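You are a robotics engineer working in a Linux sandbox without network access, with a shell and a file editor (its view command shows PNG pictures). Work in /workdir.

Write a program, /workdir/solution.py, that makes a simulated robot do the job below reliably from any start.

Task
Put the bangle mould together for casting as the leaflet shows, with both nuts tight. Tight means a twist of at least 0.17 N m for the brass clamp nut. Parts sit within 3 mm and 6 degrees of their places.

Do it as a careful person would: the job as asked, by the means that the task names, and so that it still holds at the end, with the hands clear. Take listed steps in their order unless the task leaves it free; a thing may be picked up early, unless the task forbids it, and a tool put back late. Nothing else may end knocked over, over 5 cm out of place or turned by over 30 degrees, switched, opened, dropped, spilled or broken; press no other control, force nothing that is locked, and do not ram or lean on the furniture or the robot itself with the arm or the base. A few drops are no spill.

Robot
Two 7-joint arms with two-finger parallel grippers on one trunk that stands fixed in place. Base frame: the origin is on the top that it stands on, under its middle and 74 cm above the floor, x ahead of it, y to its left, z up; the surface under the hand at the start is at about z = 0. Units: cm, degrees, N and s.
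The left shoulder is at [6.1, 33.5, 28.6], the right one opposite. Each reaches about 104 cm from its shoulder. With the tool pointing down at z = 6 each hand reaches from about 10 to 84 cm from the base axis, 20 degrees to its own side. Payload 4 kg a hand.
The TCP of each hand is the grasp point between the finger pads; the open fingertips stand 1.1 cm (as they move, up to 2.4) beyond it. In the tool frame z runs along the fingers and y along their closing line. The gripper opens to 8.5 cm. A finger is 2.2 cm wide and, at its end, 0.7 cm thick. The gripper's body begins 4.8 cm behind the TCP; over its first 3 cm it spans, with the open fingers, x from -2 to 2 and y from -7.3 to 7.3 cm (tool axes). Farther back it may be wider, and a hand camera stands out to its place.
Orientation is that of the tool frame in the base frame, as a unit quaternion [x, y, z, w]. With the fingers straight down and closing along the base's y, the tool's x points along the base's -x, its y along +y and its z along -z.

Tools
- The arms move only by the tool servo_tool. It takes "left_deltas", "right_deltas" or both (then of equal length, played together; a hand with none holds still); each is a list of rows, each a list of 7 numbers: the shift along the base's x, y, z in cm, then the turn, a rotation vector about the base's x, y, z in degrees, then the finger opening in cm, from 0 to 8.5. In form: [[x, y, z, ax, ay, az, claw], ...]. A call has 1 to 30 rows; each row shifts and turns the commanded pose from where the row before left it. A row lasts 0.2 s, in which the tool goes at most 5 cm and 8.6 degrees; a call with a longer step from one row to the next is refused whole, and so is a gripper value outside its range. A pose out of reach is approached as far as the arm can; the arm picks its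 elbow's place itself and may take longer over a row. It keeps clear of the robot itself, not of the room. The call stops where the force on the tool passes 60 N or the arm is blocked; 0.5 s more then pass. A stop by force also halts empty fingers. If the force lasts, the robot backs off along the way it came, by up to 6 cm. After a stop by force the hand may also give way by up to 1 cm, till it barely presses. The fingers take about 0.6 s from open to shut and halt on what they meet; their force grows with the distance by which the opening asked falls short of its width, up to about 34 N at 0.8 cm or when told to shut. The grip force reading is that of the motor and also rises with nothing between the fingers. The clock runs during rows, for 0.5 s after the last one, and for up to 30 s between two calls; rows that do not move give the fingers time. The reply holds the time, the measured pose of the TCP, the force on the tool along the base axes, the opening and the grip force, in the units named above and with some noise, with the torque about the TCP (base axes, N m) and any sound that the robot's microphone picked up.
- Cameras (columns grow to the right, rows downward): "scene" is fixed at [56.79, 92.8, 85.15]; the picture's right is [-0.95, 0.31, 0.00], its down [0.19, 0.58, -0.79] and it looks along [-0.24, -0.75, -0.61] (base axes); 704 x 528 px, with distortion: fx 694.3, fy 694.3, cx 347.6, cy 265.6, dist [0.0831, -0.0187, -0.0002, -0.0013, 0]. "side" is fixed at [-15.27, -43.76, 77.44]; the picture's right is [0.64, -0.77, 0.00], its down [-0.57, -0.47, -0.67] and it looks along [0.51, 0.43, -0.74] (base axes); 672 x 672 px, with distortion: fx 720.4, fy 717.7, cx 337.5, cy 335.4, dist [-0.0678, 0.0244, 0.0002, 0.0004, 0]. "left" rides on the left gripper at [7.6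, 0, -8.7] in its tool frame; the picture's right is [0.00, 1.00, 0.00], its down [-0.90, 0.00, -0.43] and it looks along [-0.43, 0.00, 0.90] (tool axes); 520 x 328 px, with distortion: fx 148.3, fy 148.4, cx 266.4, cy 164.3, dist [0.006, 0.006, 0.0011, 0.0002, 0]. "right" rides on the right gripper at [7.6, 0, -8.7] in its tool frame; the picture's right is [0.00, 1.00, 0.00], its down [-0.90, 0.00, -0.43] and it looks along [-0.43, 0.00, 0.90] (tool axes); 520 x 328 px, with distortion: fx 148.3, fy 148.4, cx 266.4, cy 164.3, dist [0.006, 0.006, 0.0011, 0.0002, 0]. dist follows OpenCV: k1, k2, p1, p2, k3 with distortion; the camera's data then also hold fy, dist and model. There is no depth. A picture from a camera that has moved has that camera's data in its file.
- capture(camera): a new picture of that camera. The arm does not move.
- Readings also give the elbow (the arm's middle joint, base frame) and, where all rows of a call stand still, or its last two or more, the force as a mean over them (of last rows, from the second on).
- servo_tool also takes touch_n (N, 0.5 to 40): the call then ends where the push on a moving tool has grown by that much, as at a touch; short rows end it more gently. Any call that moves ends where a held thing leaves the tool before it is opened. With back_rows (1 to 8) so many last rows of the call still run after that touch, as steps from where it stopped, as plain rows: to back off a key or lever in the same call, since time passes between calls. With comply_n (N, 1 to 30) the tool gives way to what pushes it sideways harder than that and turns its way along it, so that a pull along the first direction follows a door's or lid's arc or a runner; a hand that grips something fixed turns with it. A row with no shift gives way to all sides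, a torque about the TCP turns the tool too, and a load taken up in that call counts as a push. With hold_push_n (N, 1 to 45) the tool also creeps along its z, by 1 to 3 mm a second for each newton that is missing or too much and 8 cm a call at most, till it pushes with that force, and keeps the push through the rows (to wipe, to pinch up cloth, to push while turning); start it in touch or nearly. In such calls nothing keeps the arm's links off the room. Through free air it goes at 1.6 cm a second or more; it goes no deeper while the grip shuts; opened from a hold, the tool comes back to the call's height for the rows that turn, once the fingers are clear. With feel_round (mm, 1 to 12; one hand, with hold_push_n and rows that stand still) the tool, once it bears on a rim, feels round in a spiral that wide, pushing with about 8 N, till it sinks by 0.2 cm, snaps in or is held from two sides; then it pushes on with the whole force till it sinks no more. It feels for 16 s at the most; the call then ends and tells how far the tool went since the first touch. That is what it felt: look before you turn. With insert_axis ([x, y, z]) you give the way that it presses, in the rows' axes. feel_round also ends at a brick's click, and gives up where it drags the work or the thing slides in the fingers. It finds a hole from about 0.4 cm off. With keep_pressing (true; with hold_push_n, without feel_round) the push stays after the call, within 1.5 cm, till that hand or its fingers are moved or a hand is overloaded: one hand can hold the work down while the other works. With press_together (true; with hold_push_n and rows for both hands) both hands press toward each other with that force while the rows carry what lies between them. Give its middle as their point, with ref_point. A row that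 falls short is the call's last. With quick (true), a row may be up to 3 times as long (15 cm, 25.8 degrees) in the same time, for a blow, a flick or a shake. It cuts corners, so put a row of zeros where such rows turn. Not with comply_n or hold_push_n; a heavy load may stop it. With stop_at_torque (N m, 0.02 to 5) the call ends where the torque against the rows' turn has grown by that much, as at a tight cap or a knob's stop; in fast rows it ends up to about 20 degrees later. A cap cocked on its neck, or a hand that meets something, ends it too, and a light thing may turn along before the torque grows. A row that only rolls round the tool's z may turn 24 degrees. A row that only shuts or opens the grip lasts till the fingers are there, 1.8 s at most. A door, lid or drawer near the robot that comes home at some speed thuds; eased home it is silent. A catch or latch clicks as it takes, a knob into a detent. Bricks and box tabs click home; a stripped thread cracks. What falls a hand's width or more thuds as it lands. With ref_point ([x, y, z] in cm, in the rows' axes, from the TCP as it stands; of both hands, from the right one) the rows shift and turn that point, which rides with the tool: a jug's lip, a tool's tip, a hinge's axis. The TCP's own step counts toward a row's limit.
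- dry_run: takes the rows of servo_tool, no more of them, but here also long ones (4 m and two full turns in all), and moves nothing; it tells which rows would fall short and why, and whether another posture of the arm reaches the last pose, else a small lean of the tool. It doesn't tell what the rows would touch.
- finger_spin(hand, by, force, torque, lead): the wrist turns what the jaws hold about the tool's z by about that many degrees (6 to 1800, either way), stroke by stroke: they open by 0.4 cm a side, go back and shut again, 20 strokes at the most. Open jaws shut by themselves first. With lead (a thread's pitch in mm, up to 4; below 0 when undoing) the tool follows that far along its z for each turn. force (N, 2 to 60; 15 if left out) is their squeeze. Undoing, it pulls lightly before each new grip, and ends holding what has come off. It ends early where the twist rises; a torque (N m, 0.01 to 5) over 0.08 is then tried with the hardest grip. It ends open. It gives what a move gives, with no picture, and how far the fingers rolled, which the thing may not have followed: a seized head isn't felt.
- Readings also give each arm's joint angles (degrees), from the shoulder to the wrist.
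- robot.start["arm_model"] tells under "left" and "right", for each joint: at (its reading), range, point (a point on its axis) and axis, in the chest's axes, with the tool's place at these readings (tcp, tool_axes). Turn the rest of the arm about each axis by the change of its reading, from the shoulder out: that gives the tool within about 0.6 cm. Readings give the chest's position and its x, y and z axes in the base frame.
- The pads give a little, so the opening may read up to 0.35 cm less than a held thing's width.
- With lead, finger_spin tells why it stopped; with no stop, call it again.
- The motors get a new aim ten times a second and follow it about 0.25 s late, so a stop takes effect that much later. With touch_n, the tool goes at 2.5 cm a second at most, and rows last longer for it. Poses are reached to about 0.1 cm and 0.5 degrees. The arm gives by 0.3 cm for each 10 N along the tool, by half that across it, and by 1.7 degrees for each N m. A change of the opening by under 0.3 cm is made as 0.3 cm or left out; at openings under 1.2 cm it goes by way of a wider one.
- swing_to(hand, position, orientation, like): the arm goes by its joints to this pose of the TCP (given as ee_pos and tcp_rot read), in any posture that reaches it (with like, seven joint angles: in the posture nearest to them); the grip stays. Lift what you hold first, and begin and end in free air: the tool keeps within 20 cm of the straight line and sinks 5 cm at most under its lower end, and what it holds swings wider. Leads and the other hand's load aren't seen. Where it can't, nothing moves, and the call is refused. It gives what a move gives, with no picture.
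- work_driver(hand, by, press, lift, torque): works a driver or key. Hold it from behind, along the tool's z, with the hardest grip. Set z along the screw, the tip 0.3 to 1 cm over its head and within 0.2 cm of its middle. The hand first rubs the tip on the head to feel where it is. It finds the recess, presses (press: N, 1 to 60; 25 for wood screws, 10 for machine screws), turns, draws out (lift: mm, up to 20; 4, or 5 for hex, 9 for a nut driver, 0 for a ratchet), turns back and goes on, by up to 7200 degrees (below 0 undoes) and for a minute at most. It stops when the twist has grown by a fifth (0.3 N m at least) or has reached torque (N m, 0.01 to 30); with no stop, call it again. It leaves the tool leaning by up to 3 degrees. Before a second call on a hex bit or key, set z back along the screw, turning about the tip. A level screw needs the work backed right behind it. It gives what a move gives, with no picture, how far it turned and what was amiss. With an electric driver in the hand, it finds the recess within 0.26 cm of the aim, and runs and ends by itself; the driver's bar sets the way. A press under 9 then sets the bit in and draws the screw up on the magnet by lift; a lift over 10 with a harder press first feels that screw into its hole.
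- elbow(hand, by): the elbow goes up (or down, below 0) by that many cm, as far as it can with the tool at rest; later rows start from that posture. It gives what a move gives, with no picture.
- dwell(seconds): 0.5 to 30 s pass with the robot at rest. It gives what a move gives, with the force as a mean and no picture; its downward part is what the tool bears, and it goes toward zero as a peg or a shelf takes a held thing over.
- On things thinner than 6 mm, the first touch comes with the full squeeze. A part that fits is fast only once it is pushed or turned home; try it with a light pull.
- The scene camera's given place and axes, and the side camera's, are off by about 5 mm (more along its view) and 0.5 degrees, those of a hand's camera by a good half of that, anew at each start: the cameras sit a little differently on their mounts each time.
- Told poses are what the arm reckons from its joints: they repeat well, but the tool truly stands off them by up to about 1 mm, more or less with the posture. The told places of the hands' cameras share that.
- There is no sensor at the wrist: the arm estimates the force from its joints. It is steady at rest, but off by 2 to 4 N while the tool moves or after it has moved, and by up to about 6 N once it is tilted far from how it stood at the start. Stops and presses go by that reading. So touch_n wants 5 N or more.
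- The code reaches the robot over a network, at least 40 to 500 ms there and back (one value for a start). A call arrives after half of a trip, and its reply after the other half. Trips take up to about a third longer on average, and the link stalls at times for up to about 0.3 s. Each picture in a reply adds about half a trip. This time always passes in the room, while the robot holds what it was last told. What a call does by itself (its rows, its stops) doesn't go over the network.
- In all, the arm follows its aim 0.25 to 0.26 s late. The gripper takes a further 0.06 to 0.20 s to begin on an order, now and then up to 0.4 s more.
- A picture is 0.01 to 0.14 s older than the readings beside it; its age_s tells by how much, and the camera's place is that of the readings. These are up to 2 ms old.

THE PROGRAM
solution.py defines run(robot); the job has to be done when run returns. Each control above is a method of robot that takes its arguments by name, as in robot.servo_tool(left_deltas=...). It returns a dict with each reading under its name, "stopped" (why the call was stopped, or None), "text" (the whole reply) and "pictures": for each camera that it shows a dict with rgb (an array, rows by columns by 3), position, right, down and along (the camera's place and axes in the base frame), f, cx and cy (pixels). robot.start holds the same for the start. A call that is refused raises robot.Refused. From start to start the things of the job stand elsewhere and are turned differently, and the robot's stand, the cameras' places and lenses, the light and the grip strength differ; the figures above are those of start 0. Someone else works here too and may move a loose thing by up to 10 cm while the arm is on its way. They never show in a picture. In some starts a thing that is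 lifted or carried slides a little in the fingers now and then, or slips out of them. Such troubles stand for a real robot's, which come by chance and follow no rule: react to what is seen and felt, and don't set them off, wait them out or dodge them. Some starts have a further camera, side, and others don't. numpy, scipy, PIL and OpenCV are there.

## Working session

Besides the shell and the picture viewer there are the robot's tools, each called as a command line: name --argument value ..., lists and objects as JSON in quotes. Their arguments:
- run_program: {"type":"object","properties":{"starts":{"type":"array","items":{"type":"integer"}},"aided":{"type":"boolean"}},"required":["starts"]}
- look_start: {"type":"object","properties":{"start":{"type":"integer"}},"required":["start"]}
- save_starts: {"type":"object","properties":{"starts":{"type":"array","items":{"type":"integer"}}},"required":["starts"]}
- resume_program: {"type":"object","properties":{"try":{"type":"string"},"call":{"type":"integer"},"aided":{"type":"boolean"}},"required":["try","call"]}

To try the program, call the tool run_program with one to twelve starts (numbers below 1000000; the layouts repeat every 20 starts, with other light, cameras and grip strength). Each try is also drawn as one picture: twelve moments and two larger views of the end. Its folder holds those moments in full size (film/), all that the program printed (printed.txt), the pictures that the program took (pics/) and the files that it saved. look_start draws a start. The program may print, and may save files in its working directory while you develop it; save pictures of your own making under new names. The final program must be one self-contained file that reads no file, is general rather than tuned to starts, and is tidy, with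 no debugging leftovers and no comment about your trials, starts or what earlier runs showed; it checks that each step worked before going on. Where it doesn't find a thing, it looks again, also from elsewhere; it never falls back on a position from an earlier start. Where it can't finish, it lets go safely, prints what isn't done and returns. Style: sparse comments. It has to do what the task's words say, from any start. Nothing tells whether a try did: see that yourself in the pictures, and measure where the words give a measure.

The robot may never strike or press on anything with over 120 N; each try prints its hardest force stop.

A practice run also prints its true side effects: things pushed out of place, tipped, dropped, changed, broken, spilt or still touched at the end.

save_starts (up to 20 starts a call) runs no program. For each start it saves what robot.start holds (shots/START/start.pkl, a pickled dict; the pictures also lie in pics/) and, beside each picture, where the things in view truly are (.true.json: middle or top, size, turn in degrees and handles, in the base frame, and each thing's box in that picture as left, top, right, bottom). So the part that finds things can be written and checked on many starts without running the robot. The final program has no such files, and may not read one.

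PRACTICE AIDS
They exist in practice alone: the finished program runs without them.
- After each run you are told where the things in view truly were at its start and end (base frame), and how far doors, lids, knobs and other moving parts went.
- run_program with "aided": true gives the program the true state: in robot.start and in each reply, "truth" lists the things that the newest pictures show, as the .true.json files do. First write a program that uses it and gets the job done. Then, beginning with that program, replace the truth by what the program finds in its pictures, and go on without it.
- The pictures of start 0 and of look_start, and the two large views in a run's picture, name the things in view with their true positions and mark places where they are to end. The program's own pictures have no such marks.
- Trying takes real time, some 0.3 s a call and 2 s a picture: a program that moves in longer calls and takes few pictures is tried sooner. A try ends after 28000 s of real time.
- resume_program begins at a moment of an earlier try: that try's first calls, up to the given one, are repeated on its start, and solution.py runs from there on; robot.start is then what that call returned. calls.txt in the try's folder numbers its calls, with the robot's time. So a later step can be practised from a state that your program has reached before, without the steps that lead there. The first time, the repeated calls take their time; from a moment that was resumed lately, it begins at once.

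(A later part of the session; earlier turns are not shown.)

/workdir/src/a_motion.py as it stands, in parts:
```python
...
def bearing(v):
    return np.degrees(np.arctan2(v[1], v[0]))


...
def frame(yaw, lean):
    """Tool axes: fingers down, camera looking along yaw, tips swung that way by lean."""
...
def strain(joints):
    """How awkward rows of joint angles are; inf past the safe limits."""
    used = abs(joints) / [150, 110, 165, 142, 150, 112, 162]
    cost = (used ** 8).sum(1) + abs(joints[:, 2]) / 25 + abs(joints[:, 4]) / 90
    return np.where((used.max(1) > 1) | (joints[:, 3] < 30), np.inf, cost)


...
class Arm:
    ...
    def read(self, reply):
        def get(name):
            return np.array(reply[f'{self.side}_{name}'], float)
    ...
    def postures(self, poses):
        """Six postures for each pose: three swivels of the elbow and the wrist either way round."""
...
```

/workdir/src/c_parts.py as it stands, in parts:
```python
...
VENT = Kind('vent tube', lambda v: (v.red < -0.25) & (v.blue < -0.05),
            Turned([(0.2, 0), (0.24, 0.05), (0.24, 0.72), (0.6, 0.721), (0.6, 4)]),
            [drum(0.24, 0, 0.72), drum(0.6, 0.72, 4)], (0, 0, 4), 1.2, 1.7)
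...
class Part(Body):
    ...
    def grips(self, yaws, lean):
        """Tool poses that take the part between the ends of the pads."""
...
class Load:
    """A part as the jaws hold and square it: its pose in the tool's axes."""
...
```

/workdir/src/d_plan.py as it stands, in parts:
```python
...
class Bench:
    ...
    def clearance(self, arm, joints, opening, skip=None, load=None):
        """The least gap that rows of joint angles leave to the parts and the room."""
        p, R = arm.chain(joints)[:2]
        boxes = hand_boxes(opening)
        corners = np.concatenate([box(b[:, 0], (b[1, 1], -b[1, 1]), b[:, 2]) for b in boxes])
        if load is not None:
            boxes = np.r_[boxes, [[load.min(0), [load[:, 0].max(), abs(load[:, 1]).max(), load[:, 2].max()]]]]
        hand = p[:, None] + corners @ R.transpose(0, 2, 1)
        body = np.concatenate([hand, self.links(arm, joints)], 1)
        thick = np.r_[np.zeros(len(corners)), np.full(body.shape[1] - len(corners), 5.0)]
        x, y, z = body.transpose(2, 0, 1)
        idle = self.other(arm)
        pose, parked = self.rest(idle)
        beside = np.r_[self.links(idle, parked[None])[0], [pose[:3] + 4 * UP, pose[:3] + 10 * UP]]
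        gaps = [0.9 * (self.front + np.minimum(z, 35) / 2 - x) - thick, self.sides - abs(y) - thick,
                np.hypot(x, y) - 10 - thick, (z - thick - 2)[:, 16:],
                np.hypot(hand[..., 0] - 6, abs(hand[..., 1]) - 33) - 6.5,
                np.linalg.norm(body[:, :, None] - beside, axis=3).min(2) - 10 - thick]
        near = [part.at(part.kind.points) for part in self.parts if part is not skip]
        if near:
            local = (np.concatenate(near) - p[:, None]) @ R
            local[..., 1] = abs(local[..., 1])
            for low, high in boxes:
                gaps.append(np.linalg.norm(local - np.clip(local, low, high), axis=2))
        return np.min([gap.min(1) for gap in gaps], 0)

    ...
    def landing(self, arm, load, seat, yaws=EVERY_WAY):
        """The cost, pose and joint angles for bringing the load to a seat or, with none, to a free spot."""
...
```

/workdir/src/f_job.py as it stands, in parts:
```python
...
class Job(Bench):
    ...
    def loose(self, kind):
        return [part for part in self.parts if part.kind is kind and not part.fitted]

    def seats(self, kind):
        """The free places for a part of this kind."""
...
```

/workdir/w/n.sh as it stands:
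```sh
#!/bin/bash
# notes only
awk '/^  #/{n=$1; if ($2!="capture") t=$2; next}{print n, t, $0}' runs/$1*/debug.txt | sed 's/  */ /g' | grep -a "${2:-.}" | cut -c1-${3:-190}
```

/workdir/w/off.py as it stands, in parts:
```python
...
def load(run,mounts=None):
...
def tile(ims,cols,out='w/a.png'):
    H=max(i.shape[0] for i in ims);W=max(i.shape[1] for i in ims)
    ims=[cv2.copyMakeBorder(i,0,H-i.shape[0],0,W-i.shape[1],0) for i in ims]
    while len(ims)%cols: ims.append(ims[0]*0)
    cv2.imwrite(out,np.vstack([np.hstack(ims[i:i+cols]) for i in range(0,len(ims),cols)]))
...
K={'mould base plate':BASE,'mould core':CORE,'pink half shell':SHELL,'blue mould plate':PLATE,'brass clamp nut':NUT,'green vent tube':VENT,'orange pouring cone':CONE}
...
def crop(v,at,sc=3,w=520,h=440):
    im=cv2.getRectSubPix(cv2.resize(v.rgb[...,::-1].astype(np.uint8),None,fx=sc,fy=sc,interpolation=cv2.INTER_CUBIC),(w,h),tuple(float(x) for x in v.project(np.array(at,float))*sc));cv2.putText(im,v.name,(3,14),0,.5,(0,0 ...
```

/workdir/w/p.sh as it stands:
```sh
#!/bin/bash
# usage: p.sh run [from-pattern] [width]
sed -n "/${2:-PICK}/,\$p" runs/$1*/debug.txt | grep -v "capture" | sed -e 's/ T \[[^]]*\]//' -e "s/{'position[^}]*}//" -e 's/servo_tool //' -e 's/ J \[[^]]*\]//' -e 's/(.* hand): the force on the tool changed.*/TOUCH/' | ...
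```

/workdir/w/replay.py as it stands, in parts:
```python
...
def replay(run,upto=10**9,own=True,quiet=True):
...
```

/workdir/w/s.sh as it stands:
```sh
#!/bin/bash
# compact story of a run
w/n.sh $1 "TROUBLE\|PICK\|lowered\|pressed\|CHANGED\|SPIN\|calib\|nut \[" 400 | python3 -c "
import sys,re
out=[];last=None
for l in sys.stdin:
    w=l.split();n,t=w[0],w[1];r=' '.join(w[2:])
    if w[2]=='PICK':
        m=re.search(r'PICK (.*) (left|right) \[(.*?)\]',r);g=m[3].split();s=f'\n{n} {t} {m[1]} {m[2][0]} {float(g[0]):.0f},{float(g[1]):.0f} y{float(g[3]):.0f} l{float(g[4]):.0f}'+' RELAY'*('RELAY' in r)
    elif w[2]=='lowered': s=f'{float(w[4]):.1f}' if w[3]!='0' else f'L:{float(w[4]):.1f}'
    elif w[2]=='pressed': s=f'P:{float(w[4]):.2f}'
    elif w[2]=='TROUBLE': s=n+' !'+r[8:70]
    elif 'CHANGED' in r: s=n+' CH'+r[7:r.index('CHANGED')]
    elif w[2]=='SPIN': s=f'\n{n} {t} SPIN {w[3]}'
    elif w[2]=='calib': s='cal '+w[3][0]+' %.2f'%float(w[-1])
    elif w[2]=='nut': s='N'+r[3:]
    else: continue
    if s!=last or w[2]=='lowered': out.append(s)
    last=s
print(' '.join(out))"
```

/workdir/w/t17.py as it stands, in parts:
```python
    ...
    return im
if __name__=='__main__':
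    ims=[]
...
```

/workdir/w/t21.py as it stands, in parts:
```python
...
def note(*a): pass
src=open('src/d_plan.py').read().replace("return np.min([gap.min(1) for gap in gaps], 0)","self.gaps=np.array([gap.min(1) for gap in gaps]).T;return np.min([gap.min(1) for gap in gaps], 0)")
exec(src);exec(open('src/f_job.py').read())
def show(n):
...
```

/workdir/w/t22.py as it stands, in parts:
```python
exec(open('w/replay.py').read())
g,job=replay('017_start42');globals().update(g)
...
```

View /workdir/w/a.png

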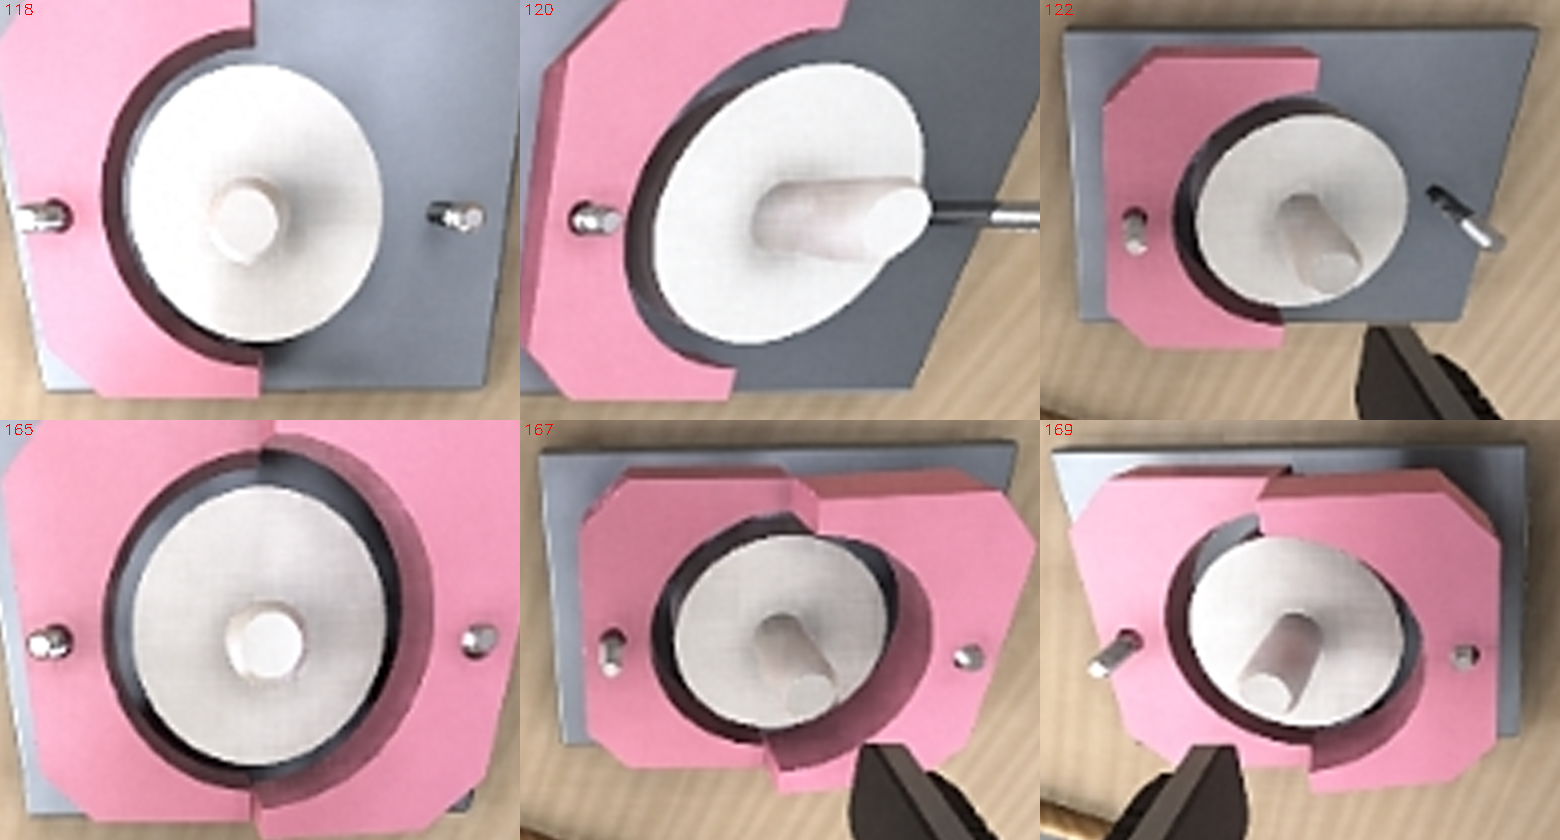

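```bash
cd /workdir; w/n.sh 018_start45 "track\|locate" 150 | awk '{n=substr($1,2)+0} n>=226 && n<=240' | head -14; echo; w/n.sh 018_start42 "track\|locate half" 170 | awk '{n=substr($1,2)+0} n>=275' | head; echo; w/n.sh 018_start49 . 150 | head -22; cat > w/t23.py <<'E'
import pickle,glob,numpy as np
for f in sorted(glob.glob('runs/01[78]*/log.pkl')):
    L=pickle.load(open(f,'rb'));out=[]
    for i in range(1,len(L)-1):
        if L[i][1].get('touch_n')==7 and L[i+1][1].get('touch_n')==10:
            h='left' if 'left_deltas' in L[i][1] else 'right';d=L[i][2][h+'_ee_pos'][2]-L[i+1][2][h+'_ee_pos'][2]
            if d>0.12 and (L[i+1][2]['stopped'] or L[i+1][2][h+'_contact_force'][2]<5): out.append(f"#{i} {d:.2f} w{L[i][2][h+'_gripper_width']} F{L[i+1][2][h+'_contact_force'][2]}")
    print(f[5:16],sum(l[1].get('touch_n')==7 for l in L),out)
E
python w/t23.py
```

```text
#226 397.4 track base [ 0.03 -0.03 0. ] 0.06 m0.75 s0.50
#226 397.4 locate half shell [29.52 8.4 7.26] t61 y59.8 r0.28 m0.36 c0.71; [26.32 11.03 2.62] t6 y60.9 r0.28 m0.34 c0.77;
#238 420.1 track base [ 0.15 -0.01 0. ] 0.50 m0.44 s0.67
#238 420.1 track base [0.09 0.03 0. ] -0.00 m0.43 s0.60
#238 420.1 track base [-0.6 0.71 0. ] 10.55 m0.21 s0.73
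#238 420.1 track base [11.5 5.5 0. ] 34.58 m0.00 s0.00
#238 420.1 track base [ 9.98 -6.89 0. ] -57.32 m0.29 s0.76

#275 480.7 locate half shell [29.06 11.48 4.25] t0 y74.7 r0.41 m0.39 c0.87; [29.19 11.63 3.87] t10 y74.3 r0.37 m0.36 c0.86;
#281 492.2 locate half shell [29.06 11.48 4.3 ] t0 y74.5 r0.40 m0.39 c0.86; [29.06 11.48 4.29] t0 y74.5 r0.40 m0.39 c0.86;
#293 513.1 track base [-0. 0.04 0. ] 1.37 m0.57 s0.65
#293 513.1 locate half shell [44.76 23.51 0.8 ] t0 y179.9 r0.34 m0.49 c0.04; [30.28 13.92 4.14] t40 y77.3 r0.29 m0.34 c0.57;
#306 566.1 track base [-0.08 0.12 0. ] -0.22 m0.58 s0.38
#306 566.1 locate half shell [29.12 11.68 4.16] t48 y-105.0 r0.85 m0.89 c0.93; [28.92 11.1 3.94] t13 y76.5 r0.51 m0.57 c0.80;

#16 34.7 locate half shell [28.42 29.41 1.49] t0 y85.5 r0.92 m0.90 c0.90; [29.17 39.01 1.49] t0 y-94.5 r0.91 m0.89 c0.92; [ 28.87 -11.06 0.38] t0 y-88
#16 34.7 locate plate [28.76 -7.78 1.39] t0 y91.6 r0.86 m0.83 c0.96; [29.89 39.97 1.08] t0 y175.9 r0.31 m0.47 c0.00;
#16 34.7 ports [0.78 0.79 0.82] [0.48 0.48 0.54] [ True True True]
#16 34.7 locate base [26.88 14.66 1.51] t0 y172.0 r0.90 m0.86 c0.95; [29.08 -6.96 1.51] t0 y91.7 r0.24 m0.37 c0.19;
#37 82.7 locate half shell [29.19 39.09 1.54] t0 y-94.5 r0.97 m0.95 c0.92; [28.47 29.5 1.47] t0 y85.5 r0.92 m0.90 c0.89; [43.31 -1.33 1.82] t0 y-93.2 
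#37 82.7 locate plate [28.87 -7.71 1.34] t0 y91.7 r0.89 m0.90 c0.78; [25.92 15.28 1.01] t0 y172.2 r0.25 m0.41 c0.00;
#37 82.7 ports [0.65 0. 0. ] [0.35 0. 0. ] [ True False False]
#37 82.7 locate base [26.96 14.77 1.51] t0 y172.1 r0.86 m0.83 c0.94; [29.72 -4.29 1.51] t0 y91.7 r0.34 m0.40 c0.50;
#59 134.2 locate half shell [28.42 29.41 1.48] t0 y85.5 r0.89 m0.87 c0.89; [29.18 39. 1.48] t0 y-94.5 r0.88 m0.86 c0.92; [43.07 34.04 1.53] t0 y176.0 
#59 134.2 locate plate [28.76 -7.77 1.38] t0 y91.6 r0.84 m0.81 c0.96; [29.86 39.98 1.06] t0 y175.8 r0.30 m0.46 c0.00;
#59 134.2 ports [0.78 0.81 0.79] [0.45 0.49 0.56] [ True True True]
#59 134.2 locate base [26.88 14.67 1.51] t0 y171.9 r0.88 m0.85 c0.95; [29.08 -6.89 1.51] t0 y91.8 r0.23 m0.35 c0.19;
#82 186.9 locate half shell [29.19 39.06 1.64] t0 y-94.4 r0.97 m0.95 c0.93; [28.46 29.49 1.52] t0 y85.5 r0.91 m0.89 c0.89; [43.11 -1.28 1.65] t10 y-92
#82 186.9 locate plate [28.87 -7.71 1.35] t0 y91.6 r0.92 m0.90 c0.91; [29.14 28.73 0.63] t0 y176.0 r0.29 m0.45 c0.00;
#82 186.9 ports [0.69 0. 0. ] [0.34 0. 0. ] [ True False False]
#82 186.9 locate base [26.96 14.8 1.51] t0 y172.1 r0.85 m0.82 c0.95; [29.72 -4.26 1.51] t0 y91.8 r0.34 m0.40 c0.50;
017_start40 26 ['#152 0.49 w2.16 F2.4']
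017_start41 47 []
017_start42 3 []
017_start45 107 []
018_start41 51 ['#264 1.08 w2.23 F1.6', '#327 0.16 w2.2 F1.0', '#511 0.73 w2.84 F2.1']
018_start42 32 ['#234 0.27 w2.25 F1.4', '#244 0.14 w2.25 F1.3']
018_start43 56 []
018_start44 31 []
018_start45 22 ['#187 1.43 w2.22 F0.2']
018_start49 0 []
018_start51 20 []
018_start54 60 ['#171 0.12 w2.16 F-0.8']
```

```bash
cd /workdir; w/p.sh 018_start49 "#16" 200 | grep -v "locate\|ports" | sed 's/head pan.*\]//' | head -7; cat > w/t19.py <<'E'
exec(open('w/off.py').read())
arms,V,log=load('018_start42')
ks=[k for k in V if 160<k];print(ks)
ims=[crop(V[k],[29,11,3],4,390,330) for k in [162,168,179,183,237,242,273,275]if k in V]
arms,V,log=load('018_start45');print([k for k in V if 160<k<240])
ims+=[crop(V[k],[26,9,3],4,390,330) for k in [190,222,224,226]if k in V]
tile(ims,4)
E
python w/t19.py
```

```text
  #17 46.0 swing_to l  [30.73, 39.42, 17.03] F [-0.2, -0.8, 1.2] w 8.51 0.1
  #18 47.4 l  [30.66, 39.37, 8.98] F [1.1, -1.5, 1.2] w 8.51 0.1
  #20 50.7 l  [30.65, 39.42, 39.01] F [-1.0, 0.1, 0.8] w 8.51 0.1
  #21 56.0 swing_to l  [30.68, 39.4, 38.96] F [0.5, 0.1, -0.7] w 8.51 0.1
  #22 58.5 l  [30.64, 39.41, 9.09] F [0.1, -1.0, 0.4] w 8.51 0.1
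  #24 61.0 l  [30.7, 39.44, 17.99] F [1.0, 0.1, 0.8] w 8.51 0.0
  #25 64.8 swing_to l  [25.99, 4.01, 21.98] F [1.4, -0.1, 1.4] w 8.51 0.0
[162, 164, 166, 168, 175, 179, 181, 183, 185, 190, 211, 216, 237, 242, 271, 273, 275, 277, 279, 281, 283, 285, 287, 289, 291, 293, 295, 297, 299, 302, 304, 306]
[162, 164, 166, 168, 175, 179, 181, 183, 185, 190, 211, 222, 224, 226, 228, 230, 232, 234, 236, 238]
```

View /workdir/w/a.png

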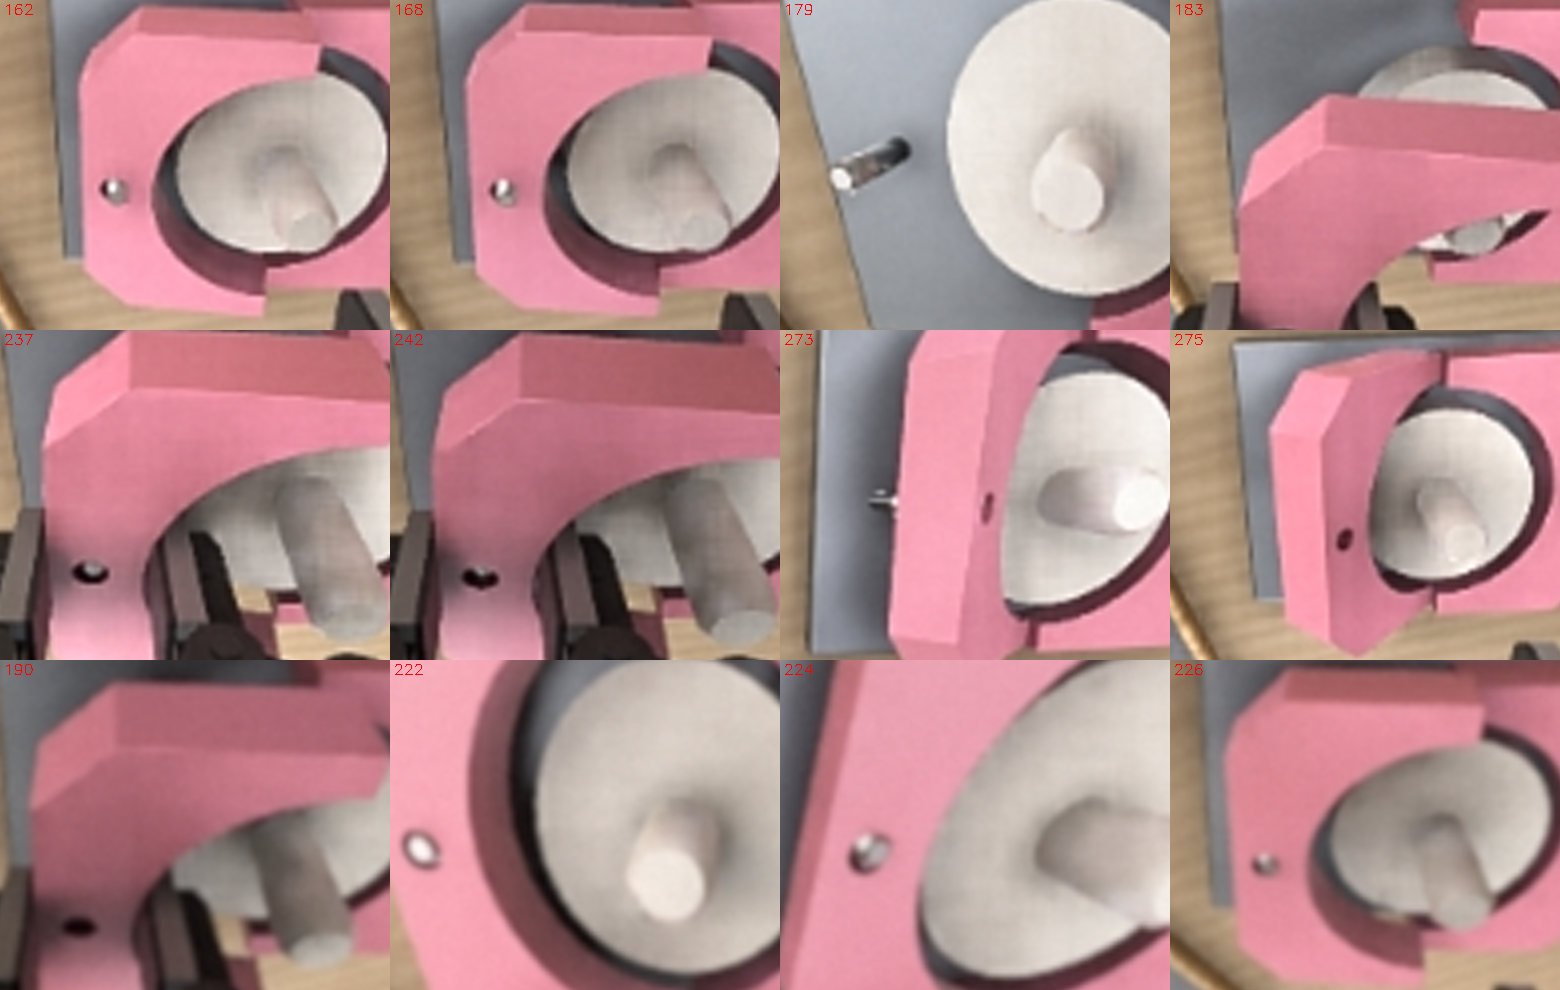

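```bash
cd /workdir; for s in 43 51 54; do echo == $s; w/s.sh 018_start$s | cut -c1-260 | head -16; done; w/n.sh 018_start43 "locate vent\|PICK vent" 170 | head -8;  w/n.sh 018_start54 "locate pour\|PICK pour" 170 | head -8
```

```text
== 43
cal l 0.97 cal r 0.92 
#47 110.5 core l 28,20 y150 l0 #55 !the core keeps moving 
#55 146.7 core l 30,22 y150 l0 L:-0.4 
#89 188.1 half shell l 39,17 y185 l0 L:0.0 P:0.50 
#127 243.5 half shell l 38,27 y191 l0 L:0.0 P:0.44 
#168 302.6 plate r 40,-25 y180 l0 L:-0.4 
#203 352.1 nut r 33,-38 y270 l0 L:-0.4 
#237 403.2 nut r 28,-31 y180 l10 L:-0.4 
#271 448.7 vent tube r 34,-22 y0 l-35 #284 !the vent tube does not go into its place 
#291 483.3 vent tube r 34,-22 y180 l35 #305 !the right arm has no clear way 
#312 522.8 vent tube r 34,-22 y0 l-35 #326 !the vent tube does not go into its place 
#333 559.9 vent tube r 34,-22 y181 l35 #347 !the right arm has no clear way 
#354 599.2 vent tube r 34,-22 y1 l-35 #368 !the vent tube does not go into its place 
#375 637.6 vent tube r 34,-22 y180 l35 #389 !the right arm has no clear way 
#396 677.8 vent tube r 34,-22 y1 l-40 #410 !the vent tube does not go into its place 
#417 716.3 vent tube r 34,-22 y0 l-40 #432 !the right arm refused: it found no way there; nothing moved 
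== 51
cal l 0.95 cal r 0.95 
#47 130.3 core l 19,32 y180 l25 L:-0.4 
#84 213.4 half shell l 29,34 y173 l5 L:0.0 P:0.45 
#120 276.9 half shell l 28,27 y173 l5 #138 CH [0.02 0. 0.65] 0.0 0.73  #144 CH [0.01 0. 0.08] 2.0 0.86  L:0.0 P:-0.04 
#157 340.9 plate r 30,-15 y180 l0 #175 CH [0.09 0. 0.56] -0.8 0.76  L:-0.0 
#194 406.8 nut r 22,-13 y240 l0 L:-0.4 
#230 467.9 nut r 22,-22 y210 l15 L:-0.4 #267 !no hand can take the vent tube where it is
== 54
cal l 0.93 cal r 0.90 
#47 119.4 core l 28,32 y180 l10 #61 !the fingers missed the core 
#61 167.9 core l 28,32 y180 l10 #68 !the core keeps moving 
#68 175.9 core l 29,30 y165 l5 L:-0.4 
#103 225.4 half shell l 39,30 y184 l0 L:0.0 P:0.47 
#141 287.5 half shell l 34,21 y209 l0 L:0.5 0.5 0.0 P:1.82 #188 !the half shell did not stay in its place 
#188 362.0 half shell l 28,7 y216 l5 #207 CH [-0.14 -0. 0.18] -0.0 0.63  L:2.3 #216 CH [ 0.13 0. -0.15] -0.0 0.66  0.0 P:1.81 #231 !the half shell did not stay in its place 
#231 433.1 half shell l 28,6 y394 l10 #248 CH [0.01 0. 0.29] -1.9 0.81  L:0.0 P:0.10 
#267 496.1 plate r 40,-20 y180 l0 #285 CH [0.12 0. 0.36] -0.9 0.77  #289 CH [0.03 0. 0.24] -0.0 0.87  L:-0.4 
#302 552.6 nut r 29,-34 y165 l5 L:-0.4 
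#336 604.6 nut r 27,-29 y195 l10 #355 CH [0.04 0. 0.16] 0.0 0.80  L:-0.4 
#372 659.7 vent tube r 37,-12 y210 l0 L:-0.4 
#406 712.0 pouring cone r 43,-33 y-25 l0 RELAY #418 !something is in the way of the pouring cone 
#418 741.3 pouring cone r 43,-33 y-25 l0 RELAY #431 !something is in the way of the pouring cone 
#431 762.6 pouring cone r 43,-33 y-25 l0 RELAY #444 !something is in the way of the pouring cone 
#444 783.1 pouring cone r 43,-33 y-26 l0 RELAY #457 !something is in the way of the pouring cone 
#47 110.5 locate vent tube [ 32.41 -21.98 1.02] t90 y0.2 r0.59 m0.62 c0.74; [ 33.21 -22.06 0.97] t90 y175.5 r0.50 m0.57 c0.67;
#271 448.7 PICK vent tube right [ 34.21 -21.97 3.25 0.17 -35. ] [ -2.49 52.82 -25. 100.73 9.84 63.96 153.8 ] 
#277 460.5 locate vent tube [ 32.37 -22.01 1.17] t90 y0.6 r0.83 m0.81 c0.83; [ 32.37 -22.01 1.16] t90 y0.4 r0.83 m0.81 c0.84;
#291 483.3 PICK vent tube right [ 34.18 -21.96 3.15 180.5 35. ] [ 13.52 49.4 0. 101.44 -8.29 63.7 -7.03] 
#298 499.2 locate vent tube [ 32.39 -21.98 1.13] t90 y0.1 r0.90 m0.87 c0.86; [ 32.61 -21.98 1.14] t90 y179.6 r0.60 m0.62 c0.75;
#312 522.8 PICK vent tube right [ 34.04 -21.97 3.26 0.11 -35. ] [ -2.5 52.69 -25. 101.08 9.77 63.71 153.74] 
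#319 537.4 locate vent tube [ 32.36 -21.98 1.05] t90 y0.5 r0.84 m0.82 c0.83; [ 32.35 -21.98 1.04] t90 y0.1 r0.82 m0.82 c0.80;
#333 559.9 PICK vent tube right [ 34.16 -21.93 3.03 180.59 35. ] [ 13.6 49.55 0. 101.44 -8.29 63.55 -7. ] 
#47 119.4 locate pouring cone [ 42.11 -32.46 1.17] t76 y-24.8 r0.71 m0.68 c0.86; [ 42.82 -32.1 1.34] t76 y6.5 r0.28 m0.40 c0.56;
#406 712.0 PICK pouring cone right [ 43.07 -32.9 2.71 -24.76 0. ] [ -0.06 36.06 0. 120.87 -0.02 23.07 155.33] RELAY
#413 730.3 locate pouring cone [ 42.1 -32.42 1.13] t76 y-25.0 r0.86 m0.80 c0.91; [ 41.96 -31.63 2.05] t0 y-0.0 r0.18 m0.29 c0.58;
#418 741.3 PICK pouring cone right [ 43.05 -32.86 2.67 -25.04 0. ] [ -0.01 36.1 0. 120.92 -0.02 22.98 154.99] RELAY
#426 752.0 locate pouring cone [ 42.13 -32.42 1.12] t76 y-24.7 r0.84 m0.78 c0.91; [ 42.09 -31.59 1.88] t0 y-0.0 r0.17 m0.35 c0.54;
#431 762.6 PICK pouring cone right [ 43.08 -32.86 2.66 -24.73 0. ] [ 0. 36.14 0. 120.86 -0.02 23. 155.3 ] RELAY
#439 773.0 locate pouring cone [ 42.1 -32.44 1.12] t76 y-25.9 r0.84 m0.79 c0.91; [ 42.03 -31.64 1.92] t0 y-0.0 r0.15 m0.33 c0.53;
#444 783.1 PICK pouring cone right [ 43.04 -32.9 2.66 -25.91 0. ] [ -0.06 36.12 0. 120.93 -0.02 22.95 154.18] RELAY
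```

```bash
cd /workdir; w/p.sh 018_start43 "#277" 140 | sed 's/head pan.*\]//' | head -18; w/p.sh 018_start54 "#413" 140 | sed 's/head pan.*\]//' | head -8; w/p.sh 018_start54 "#55 " 140 | sed 's/head pan.*\]//' | head -6;  w/n.sh 018_start54 "locate core" 120 | head -4; w/p.sh 018_start44 "#236" 140 | sed 's/head pan.*\]//' | head -8; w/n.sh 018_start44 "locate nut" 120 | sed -n '4,7p';  cat > w/t19.py <<'E'
exec(open('w/off.py').read())
arms,V,log=load('018_start43')
ks=[k for k in V if 272<k<300];print(ks)
ims=[crop(V[k],at,4,390,330) for k,at in zip(ks[:4],[[33,-22,1]]*3+[[33,-22,3]])]
arms,V,log=load('018_start54');ks=[k for k in V if 406<k<420];print(ks)
ims+=[crop(V[k],[42,-32.5,1],3,390,330) for k in ks[:3]]
ks=[k for k in V if 50<k<62];ims+=[crop(V[ks[-1]],[27.6,32,2],3,390,330)]
tile(ims,4)
E
python w/t19.py
```

```text
   locate vent tube [ 32.37 -22.01   1.17] t90 y0.6 r0.83 m0.81 c0.83; [ 32.37 -22.01   1.16] t90 y0.4 r0.83 m0.81 c0.84;
  #278 463.2 r  [34.17, -22.02, 11.35] F [-1.9, -0.9, 0.3] w 2.36 0.0
  #279 464.1 r  [34.17, -22.02, 11.35] F [-1.9, -1.0, 0.2] w 2.36 0.1
  #280 467.9 r {'touch_n': 7} [34.16, -22.05, 4.32] F [-2.1, -1.1, 1.0] w 2.36 0.0
  #281 469.6 r {'touch_n': 7} [34.17, -22.03, 3.15] F [-0.9, -1.5, 1.9] w 2.36 0.2
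  #282 471.4 r  [34.17, -22.02, 3.15] F [-0.9, -1.6, 2.0] w 1.16 19.4
  #283 472.7 r  [34.17, -22.02, 5.69] F [-0.4, -0.4, 0.5] w 1.16 19.6
   in hand [-0.11  0.    0.13] 5.0 0.87  [0.75 0.87]
TROUBLE the vent tube does not go into its place
  #285 474.1 r  [34.13, -22.0, 9.97] F [-1.1, -0.8, -1.0] w 1.16 19.0
  #286 474.9 swing_to r  [34.15, -21.99, 10.05] F [-1.5, -0.6, -1.1] w 1.16 19.1
  #287 476.0 r  [34.12, -21.96, 5.68] F [-1.7, -0.3, 0.2] w 1.16 19.2
  #288 478.8 r {'touch_n': 7} [34.15, -21.96, 3.17] F [-1.5, -1.1, 2.4] w 1.16 18.9 stopped in row 11 TOUCH
  #289 479.8 r {'touch_n': 10} [34.16, -21.96, 3.17] F [-1.9, -1.4, 7.9] w 1.16 19.5
  #290 481.6 r  [34.16, -21.96, 3.17] F [-1.6, -1.0, 1.7] w 1.99 0.1
  #291 483.3 r  [34.14, -21.99, 7.44] F [-0.6, -0.9, -0.9] w 1.99 0.1
PICK vent tube right [ 34.18 -21.96   3.15 180.5   35.  ] [ 13.52  49.4    0.   101.44  -8.29  63.7   -7.03] 
  #292 486.9 r  [34.19, -21.96, 9.95] F [0.4, 0.4, 0.5] w 8.47 0.1
   locate pouring cone [ 42.1  -32.42   1.13] t76 y-25.0 r0.86 m0.80 c0.91; [ 41.96 -31.63   2.05] t0 y-0.0 r0.18 m0.29 c0.58;
  #414 734.3 r  [43.12, -32.85, 7.69] F [-0.1, -1.9, -0.8] w 4.25 0.1
  #415 735.4 r  [43.12, -32.85, 7.69] F [0.0, -1.9, -0.8] w 4.25 0.1
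  #416 738.2 r {'touch_n': 7} [43.08, -32.86, 3.64] F [0.3, -1.9, 0.1] w 4.25 0.1
  #417 739.7 r {'touch_n': 7} [43.1, -32.83, 3.43] F [-0.5, -1.4, -0.1] w 4.25 0.0 stopped in row 4 TOUCH
  #418 741.3 r {'touch_n': 10} [43.12, -32.83, 3.41] F [0.7, -1.1, -1.0] w 4.25 0.2 stopped in row 4 TOUCH
TROUBLE something is in the way of the pouring cone
PICK pouring cone right [ 43.05 -32.86   2.67 -25.04   0.  ] [ -0.01  36.1    0.   120.92  -0.02  22.98 154.99] RELAY
   locate core [27.49 32.28  2.42] t0 y0.0 r0.69 m0.69 c0.79; [27.49 32.28  2.42] t0 y-0.0 r0.69 m0.69 c0.79;
  #56 158.6 l  [27.7, 32.29, 10.93] F [1.0, -0.4, -0.2] w 2.75 0.0
  #57 159.8 l  [27.7, 32.28, 10.93] F [0.9, -0.4, 0.0] w 2.75 0.0
  #58 162.3 l {'touch_n': 7} [27.66, 32.32, 6.97] F [2.2, 1.2, 0.2] w 2.75 0.1
  #59 164.4 l {'touch_n': 7} [27.63, 32.28, 6.0] F [-0.1, 1.7, -0.7] w 2.75 0.0
  #60 166.2 l  [27.64, 32.28, 6.01] F [-0.1, 1.6, -0.7] w 0.56 0.0
#47 119.4 locate core [27.56 32.25 2.49] t0 y0.0 r0.86 m0.87 c0.76; [31.92 24.17 2.49] t0 y-0.0 r0.23 m0.35 c0.17;
#55 155.8 locate core [27.49 32.28 2.42] t0 y0.0 r0.69 m0.69 c0.79; [27.49 32.28 2.42] t0 y-0.0 r0.69 m0.69 c0.79;
#68 175.9 locate core [29.31 29.78 2.48] t0 y0.0 r0.92 m0.91 c0.88; [31.98 24.2 2.67] t0 y0.0 r0.26 m0.42 c0.01;
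#74 183.9 locate core [29.32 29.8 2.46] t0 y0.0 r0.92 m0.91 c0.83; [29.32 29.8 2.46] t0 y0.0 r0.92 m0.91 c0.83;
  #236 404.4 r  [29.73, -32.29, 9.16] F [-0.5, 1.6, -1.5] w 3.55 0.1
  #237 405.4 r  [29.73, -32.28, 9.16] F [-0.6, 1.7, -1.5] w 3.55 0.0
  #238 408.0 r {'touch_n': 7} [29.65, -32.28, 5.08] F [-0.8, -0.4, 0.6] w 3.55 0.1
  #239 409.8 r {'touch_n': 7} [29.68, -32.29, 4.08] F [1.0, -0.6, 1.7] w 3.55 0.0
  #240 411.4 r  [29.68, -32.29, 4.08] F [1.1, -0.5, 1.7] w 1.36 0.0
  #241 412.9 r  [29.67, -32.29, 4.08] F [1.0, -0.6, 1.7] w 3.55 0.1
TROUBLE the fingers missed the nut
PICK nut right [ 29.71 -32.3    4.11 180.     5.  ] [  1.2   28.14   0.   139.77  -0.36  17.08  -0.85] 
#235 401.2 locate nut [ 29.63 -32.3 1.42] t0 y-0.0 r0.51 m0.56 c0.70; [ 29.6 -32.32 1.39] t0 y-0.0 r0.51 m0.56 c0.71;
#249 420.6 locate nut [ 23.21 -39.21 1.23] t0 y-0.0 r0.75 m0.79 c0.71; [ 23.23 -39.18 1.26] t0 y-0.0 r0.74 m0.79 c0.72;
#257 429.4 locate nut [ 23.32 -39.09 1.42] t0 y-0.0 r0.78 m0.82 c0.72;
#286 467.1 locate nut [36.53 1.31 5.98] t0 y-0.0 r0.48 m0.69 c0.37; [36.53 1.31 5.98] t0 y-13.3 r0.47 m0.69 c0.37;
[273, 275, 277, 284, 294, 296, 298]
[409, 411, 413]
```

View /workdir/w/a.png

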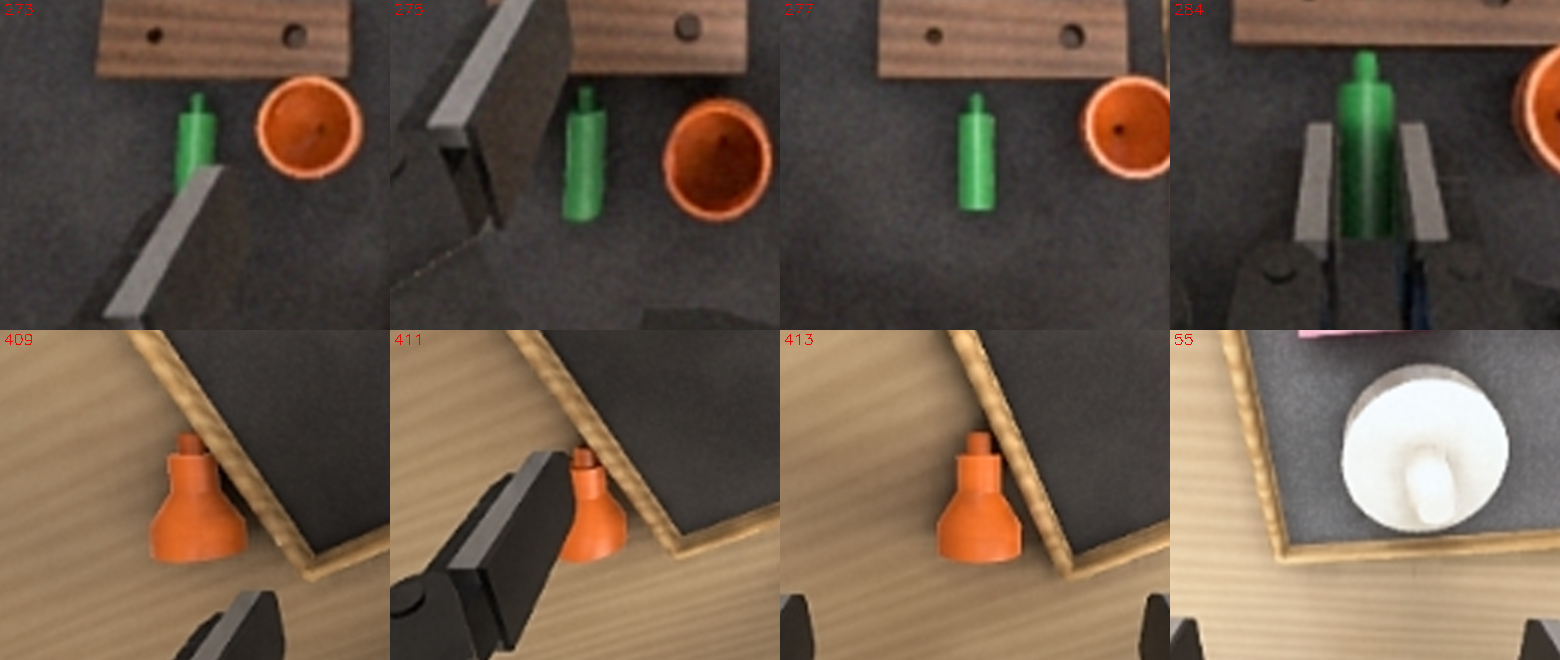

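```bash
cd /workdir; cat > w/t24.py <<'E'
exec(open('w/replay.py').read())
import copyreg
out={}
for run,upto in (('018_start51',999),('018_start43',271)):
    g,job=replay(run,upto)
    out[run]=dict(parts=[(p.kind.name,p.p,p.R,p.fitted) for p in job.parts],front=job.front,sides=job.sides,vacated=job.vacated,start=job.robot.start)
pickle.dump(out,open('w/states.pkl','wb'))
E
time python w/t24.py; cat > w/t25.py <<'E'
exec(open('w/off.py').read())
def note(*a): pass
src=open('src/d_plan.py').read().replace("return np.min([gap.min(1) for gap in gaps], 0)","self.gaps=np.array([gap.min(1) for gap in gaps]).T;return np.min([gap.min(1) for gap in gaps], 0)")
exec(src);exec(open('src/f_job.py').read())
KN={k.name:k for k in K.values()}
def state(run):
    s=pickle.load(open('w/states.pkl','rb'))[run];job=Job(types.SimpleNamespace(start=s['start']))
    for n,p,R,f in s['parts']:
        q=Part(KN[n],p,R);q.fitted=f;job.parts.append(q)
    job.front,job.sides,job.vacated=s['front'],s['sides'],s['vacated'];return job
if __name__=='__main__':
  for run in ('018_start51','018_start43'):
    job=state(run);part=job.loose(VENT)[0];seat=job.seats(VENT)[0];print(run,part.middle,bearing(part.R[:,2]),seat.p,job.front,job.sides)
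    for arm in job.arms:
      for yaw in bearing(part.R[:,2])+np.array([0,180.]):
        for lean in (-55,-50,-45,-40,-35,-20,0,20,35,40,45,50,55):
            g=part.grips(np.array([yaw]),lean);J=arm.postures(g);s=strain(J);ok=np.isfinite(s)
            if not ok.any(): continue
            c=job.clearance(arm,J[ok],VENT.opening,part);b=c.argmax()
            if c[b]<-3: continue
            gp=job.gaps[b];L=job.landing(arm,Load(part,g[0,:3],frame(*g[0,3:])),seat)
            print(arm.side,round(yaw),lean,round(s[ok][b],1),'gap',gp.argmin(),gp.min().round(1),'land',round(L[0],1),L[1][3:].round() if np.isfinite(L[0]) else '')
E
python w/t25.py | grep -v "land inf" 
```

```text
stopped 267 Trouble('no hand can take the vent tube where it is')
stopped 272 Done('end')
018_start51 [ 20.461 -27.904   0.844] -98.03630159734884 [15.999  4.684  3.27 ] 36.779933947115005 46.0
018_start43 [ 32.41  -21.98    1.021] 0.16940311677344091 [34.13  -4.478  3.27 ] 46.81378344277875 46.0
left 180 20 0.3 gap 8 0.5 land 4.7 [225. -70.]
right 0 -45 1.9 gap 0 -2.3 land 5.7 [90. 45.]
right 0 -40 1.9 gap 0 0.4 land 5.7 [90. 50.]
right 0 -35 1.8 gap 7 1.0 land 5.8 [90. 55.]
right 180 35 1.4 gap 0 0.9 land 5.3 [270. -55.]
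right 180 40 0.2 gap 0 -0.1 land 5.3 [270. -50.]
right 180 45 1.4 gap 0 -2.3 land 5.3 [270. -45.]
real	1m35.478s
user	1m35.252s
sys	0m0.712s
```

```bash
cd /workdir; python w/t25.py | head -24; python - <<'E'
import pickle
L=pickle.load(open('/workdir/w/layouts.pkl','rb'))
for n in range(20):
    l=[t for t in L[n] if t['name']=='leaflet'][0];b=[t for t in L[n] if 'base' in t['name']][0]
    print(n,l['centre'],l['size'],l['yaw'],b['centre'][:2], max(t['centre'][0] for t in L[n] if t['name']!='leaflet'))
E
```

```text
018_start51 [ 20.461 -27.904   0.844] -98.03630159734884 [15.999  4.684  3.27 ] 36.779933947115005 46.0
left -98 20 0.5 gap 5 -1.0 land inf 
left -98 35 1.3 gap 6 0.0 land inf 
left -98 40 1.7 gap 6 0.0 land inf 
left -98 45 2.0 gap 3 -0.6 land inf 
left -98 50 2.4 gap 3 -1.8 land inf 
left 82 -55 1.5 gap 3 -0.3 land inf 
left 82 -50 1.4 gap 3 -0.0 land inf 
left 82 -45 3.0 gap 6 0.0 land inf 
left 82 -40 2.2 gap 6 0.0 land inf 
left 82 -35 1.4 gap 6 0.0 land inf 
left 82 -20 1.3 gap 5 -2.8 land inf 
right -98 35 1.1 gap 6 0.0 land inf 
right -98 40 0.9 gap 6 0.0 land inf 
right -98 45 0.8 gap 3 -0.6 land inf 
right -98 50 1.5 gap 3 -1.8 land inf 
right 82 -55 2.6 gap 3 -0.3 land inf 
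right 82 -50 2.7 gap 3 -0.0 land inf 
right 82 -45 2.2 gap 6 0.0 land inf 
right 82 -40 2.3 gap 6 0.0 land inf 
right 82 -35 2.4 gap 6 0.0 land inf 
018_start43 [ 32.41  -21.98    1.021] 0.16940311677344091 [34.13  -4.478  3.27 ] 46.81378344277875 46.0
left 0 -20 3.3 gap 5 -0.1 land inf 
left 0 0 1.5 gap 5 -1.7 land inf 
0 [55.8, 6.5, 13.3] [42.0, 19.3, 26.5] -94.0 [34.7, 2.3] 34.8
1 [56.2, -8.8, 13.3] [42.0, 19.3, 26.5] -86.0 [26.1, -2.9] 34.8
2 [52.3, 7.1, 13.3] [42.0, 19.3, 26.5] -90.0 [28.4, 8.7] 30.9
3 [61.6, -3.9, 13.3] [42.0, 19.3, 26.5] -86.0 [36.5, -2.2] 39.8
4 [56.3, 6.5, 13.3] [42.0, 19.3, 26.5] -90.0 [31.7, 2.5] 35.6
5 [51.6, 15.0, 13.3] [42.0, 19.3, 26.5] -90.0 [24.9, 7.3] 30.9
6 [61.8, 10.4, 13.3] [42.0, 19.3, 26.5] -88.0 [32.6, 5.5] 41.4
7 [61.9, -4.8, 13.3] [42.0, 19.3, 26.5] -88.0 [37.2, -1.5] 39.8
8 [61.6, -7.9, 13.3] [42.0, 19.3, 26.5] -87.0 [33.9, -6.6] 40.9
9 [49.6, 16.8, 13.3] [42.0, 19.3, 26.5] -93.0 [27.0, 14.7] 29.1
10 [50.5, 11.5, 13.3] [42.0, 19.3, 26.5] -87.0 [19.9, 4.7] 30.0
11 [52.8, 6.8, 13.3] [42.0, 19.3, 26.5] -91.0 [18.9, 6.7] 29.8
12 [51.0, -0.3, 13.3] [42.0, 19.3, 26.5] -92.0 [23.9, 8.8] 30.6
13 [58.4, -8.9, 13.3] [42.0, 19.3, 26.5] -89.0 [24.5, -6.2] 35.3
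14 [59.9, -4.8, 13.3] [42.0, 19.3, 26.5] -92.0 [31.1, 2.7] 41.9
15 [50.0, -4.9, 13.3] [42.0, 19.3, 26.5] -93.0 [22.8, -2.7] 30.7
16 [56.8, -0.4, 13.3] [42.0, 19.3, 26.5] -88.0 [33.2, -0.9] 34.6
17 [55.7, 15.7, 13.3] [42.0, 19.3, 26.5] -92.0 [29.7, 10.3] 34.8
18 [52.0, -1.3, 13.3] [42.0, 19.3, 26.5] -94.0 [21.2, 4.2] 29.8
19 [48.8, 6.9, 13.3] [42.0, 19.3, 26.5] -89.0 [22.9, 4.6] 30.5
```

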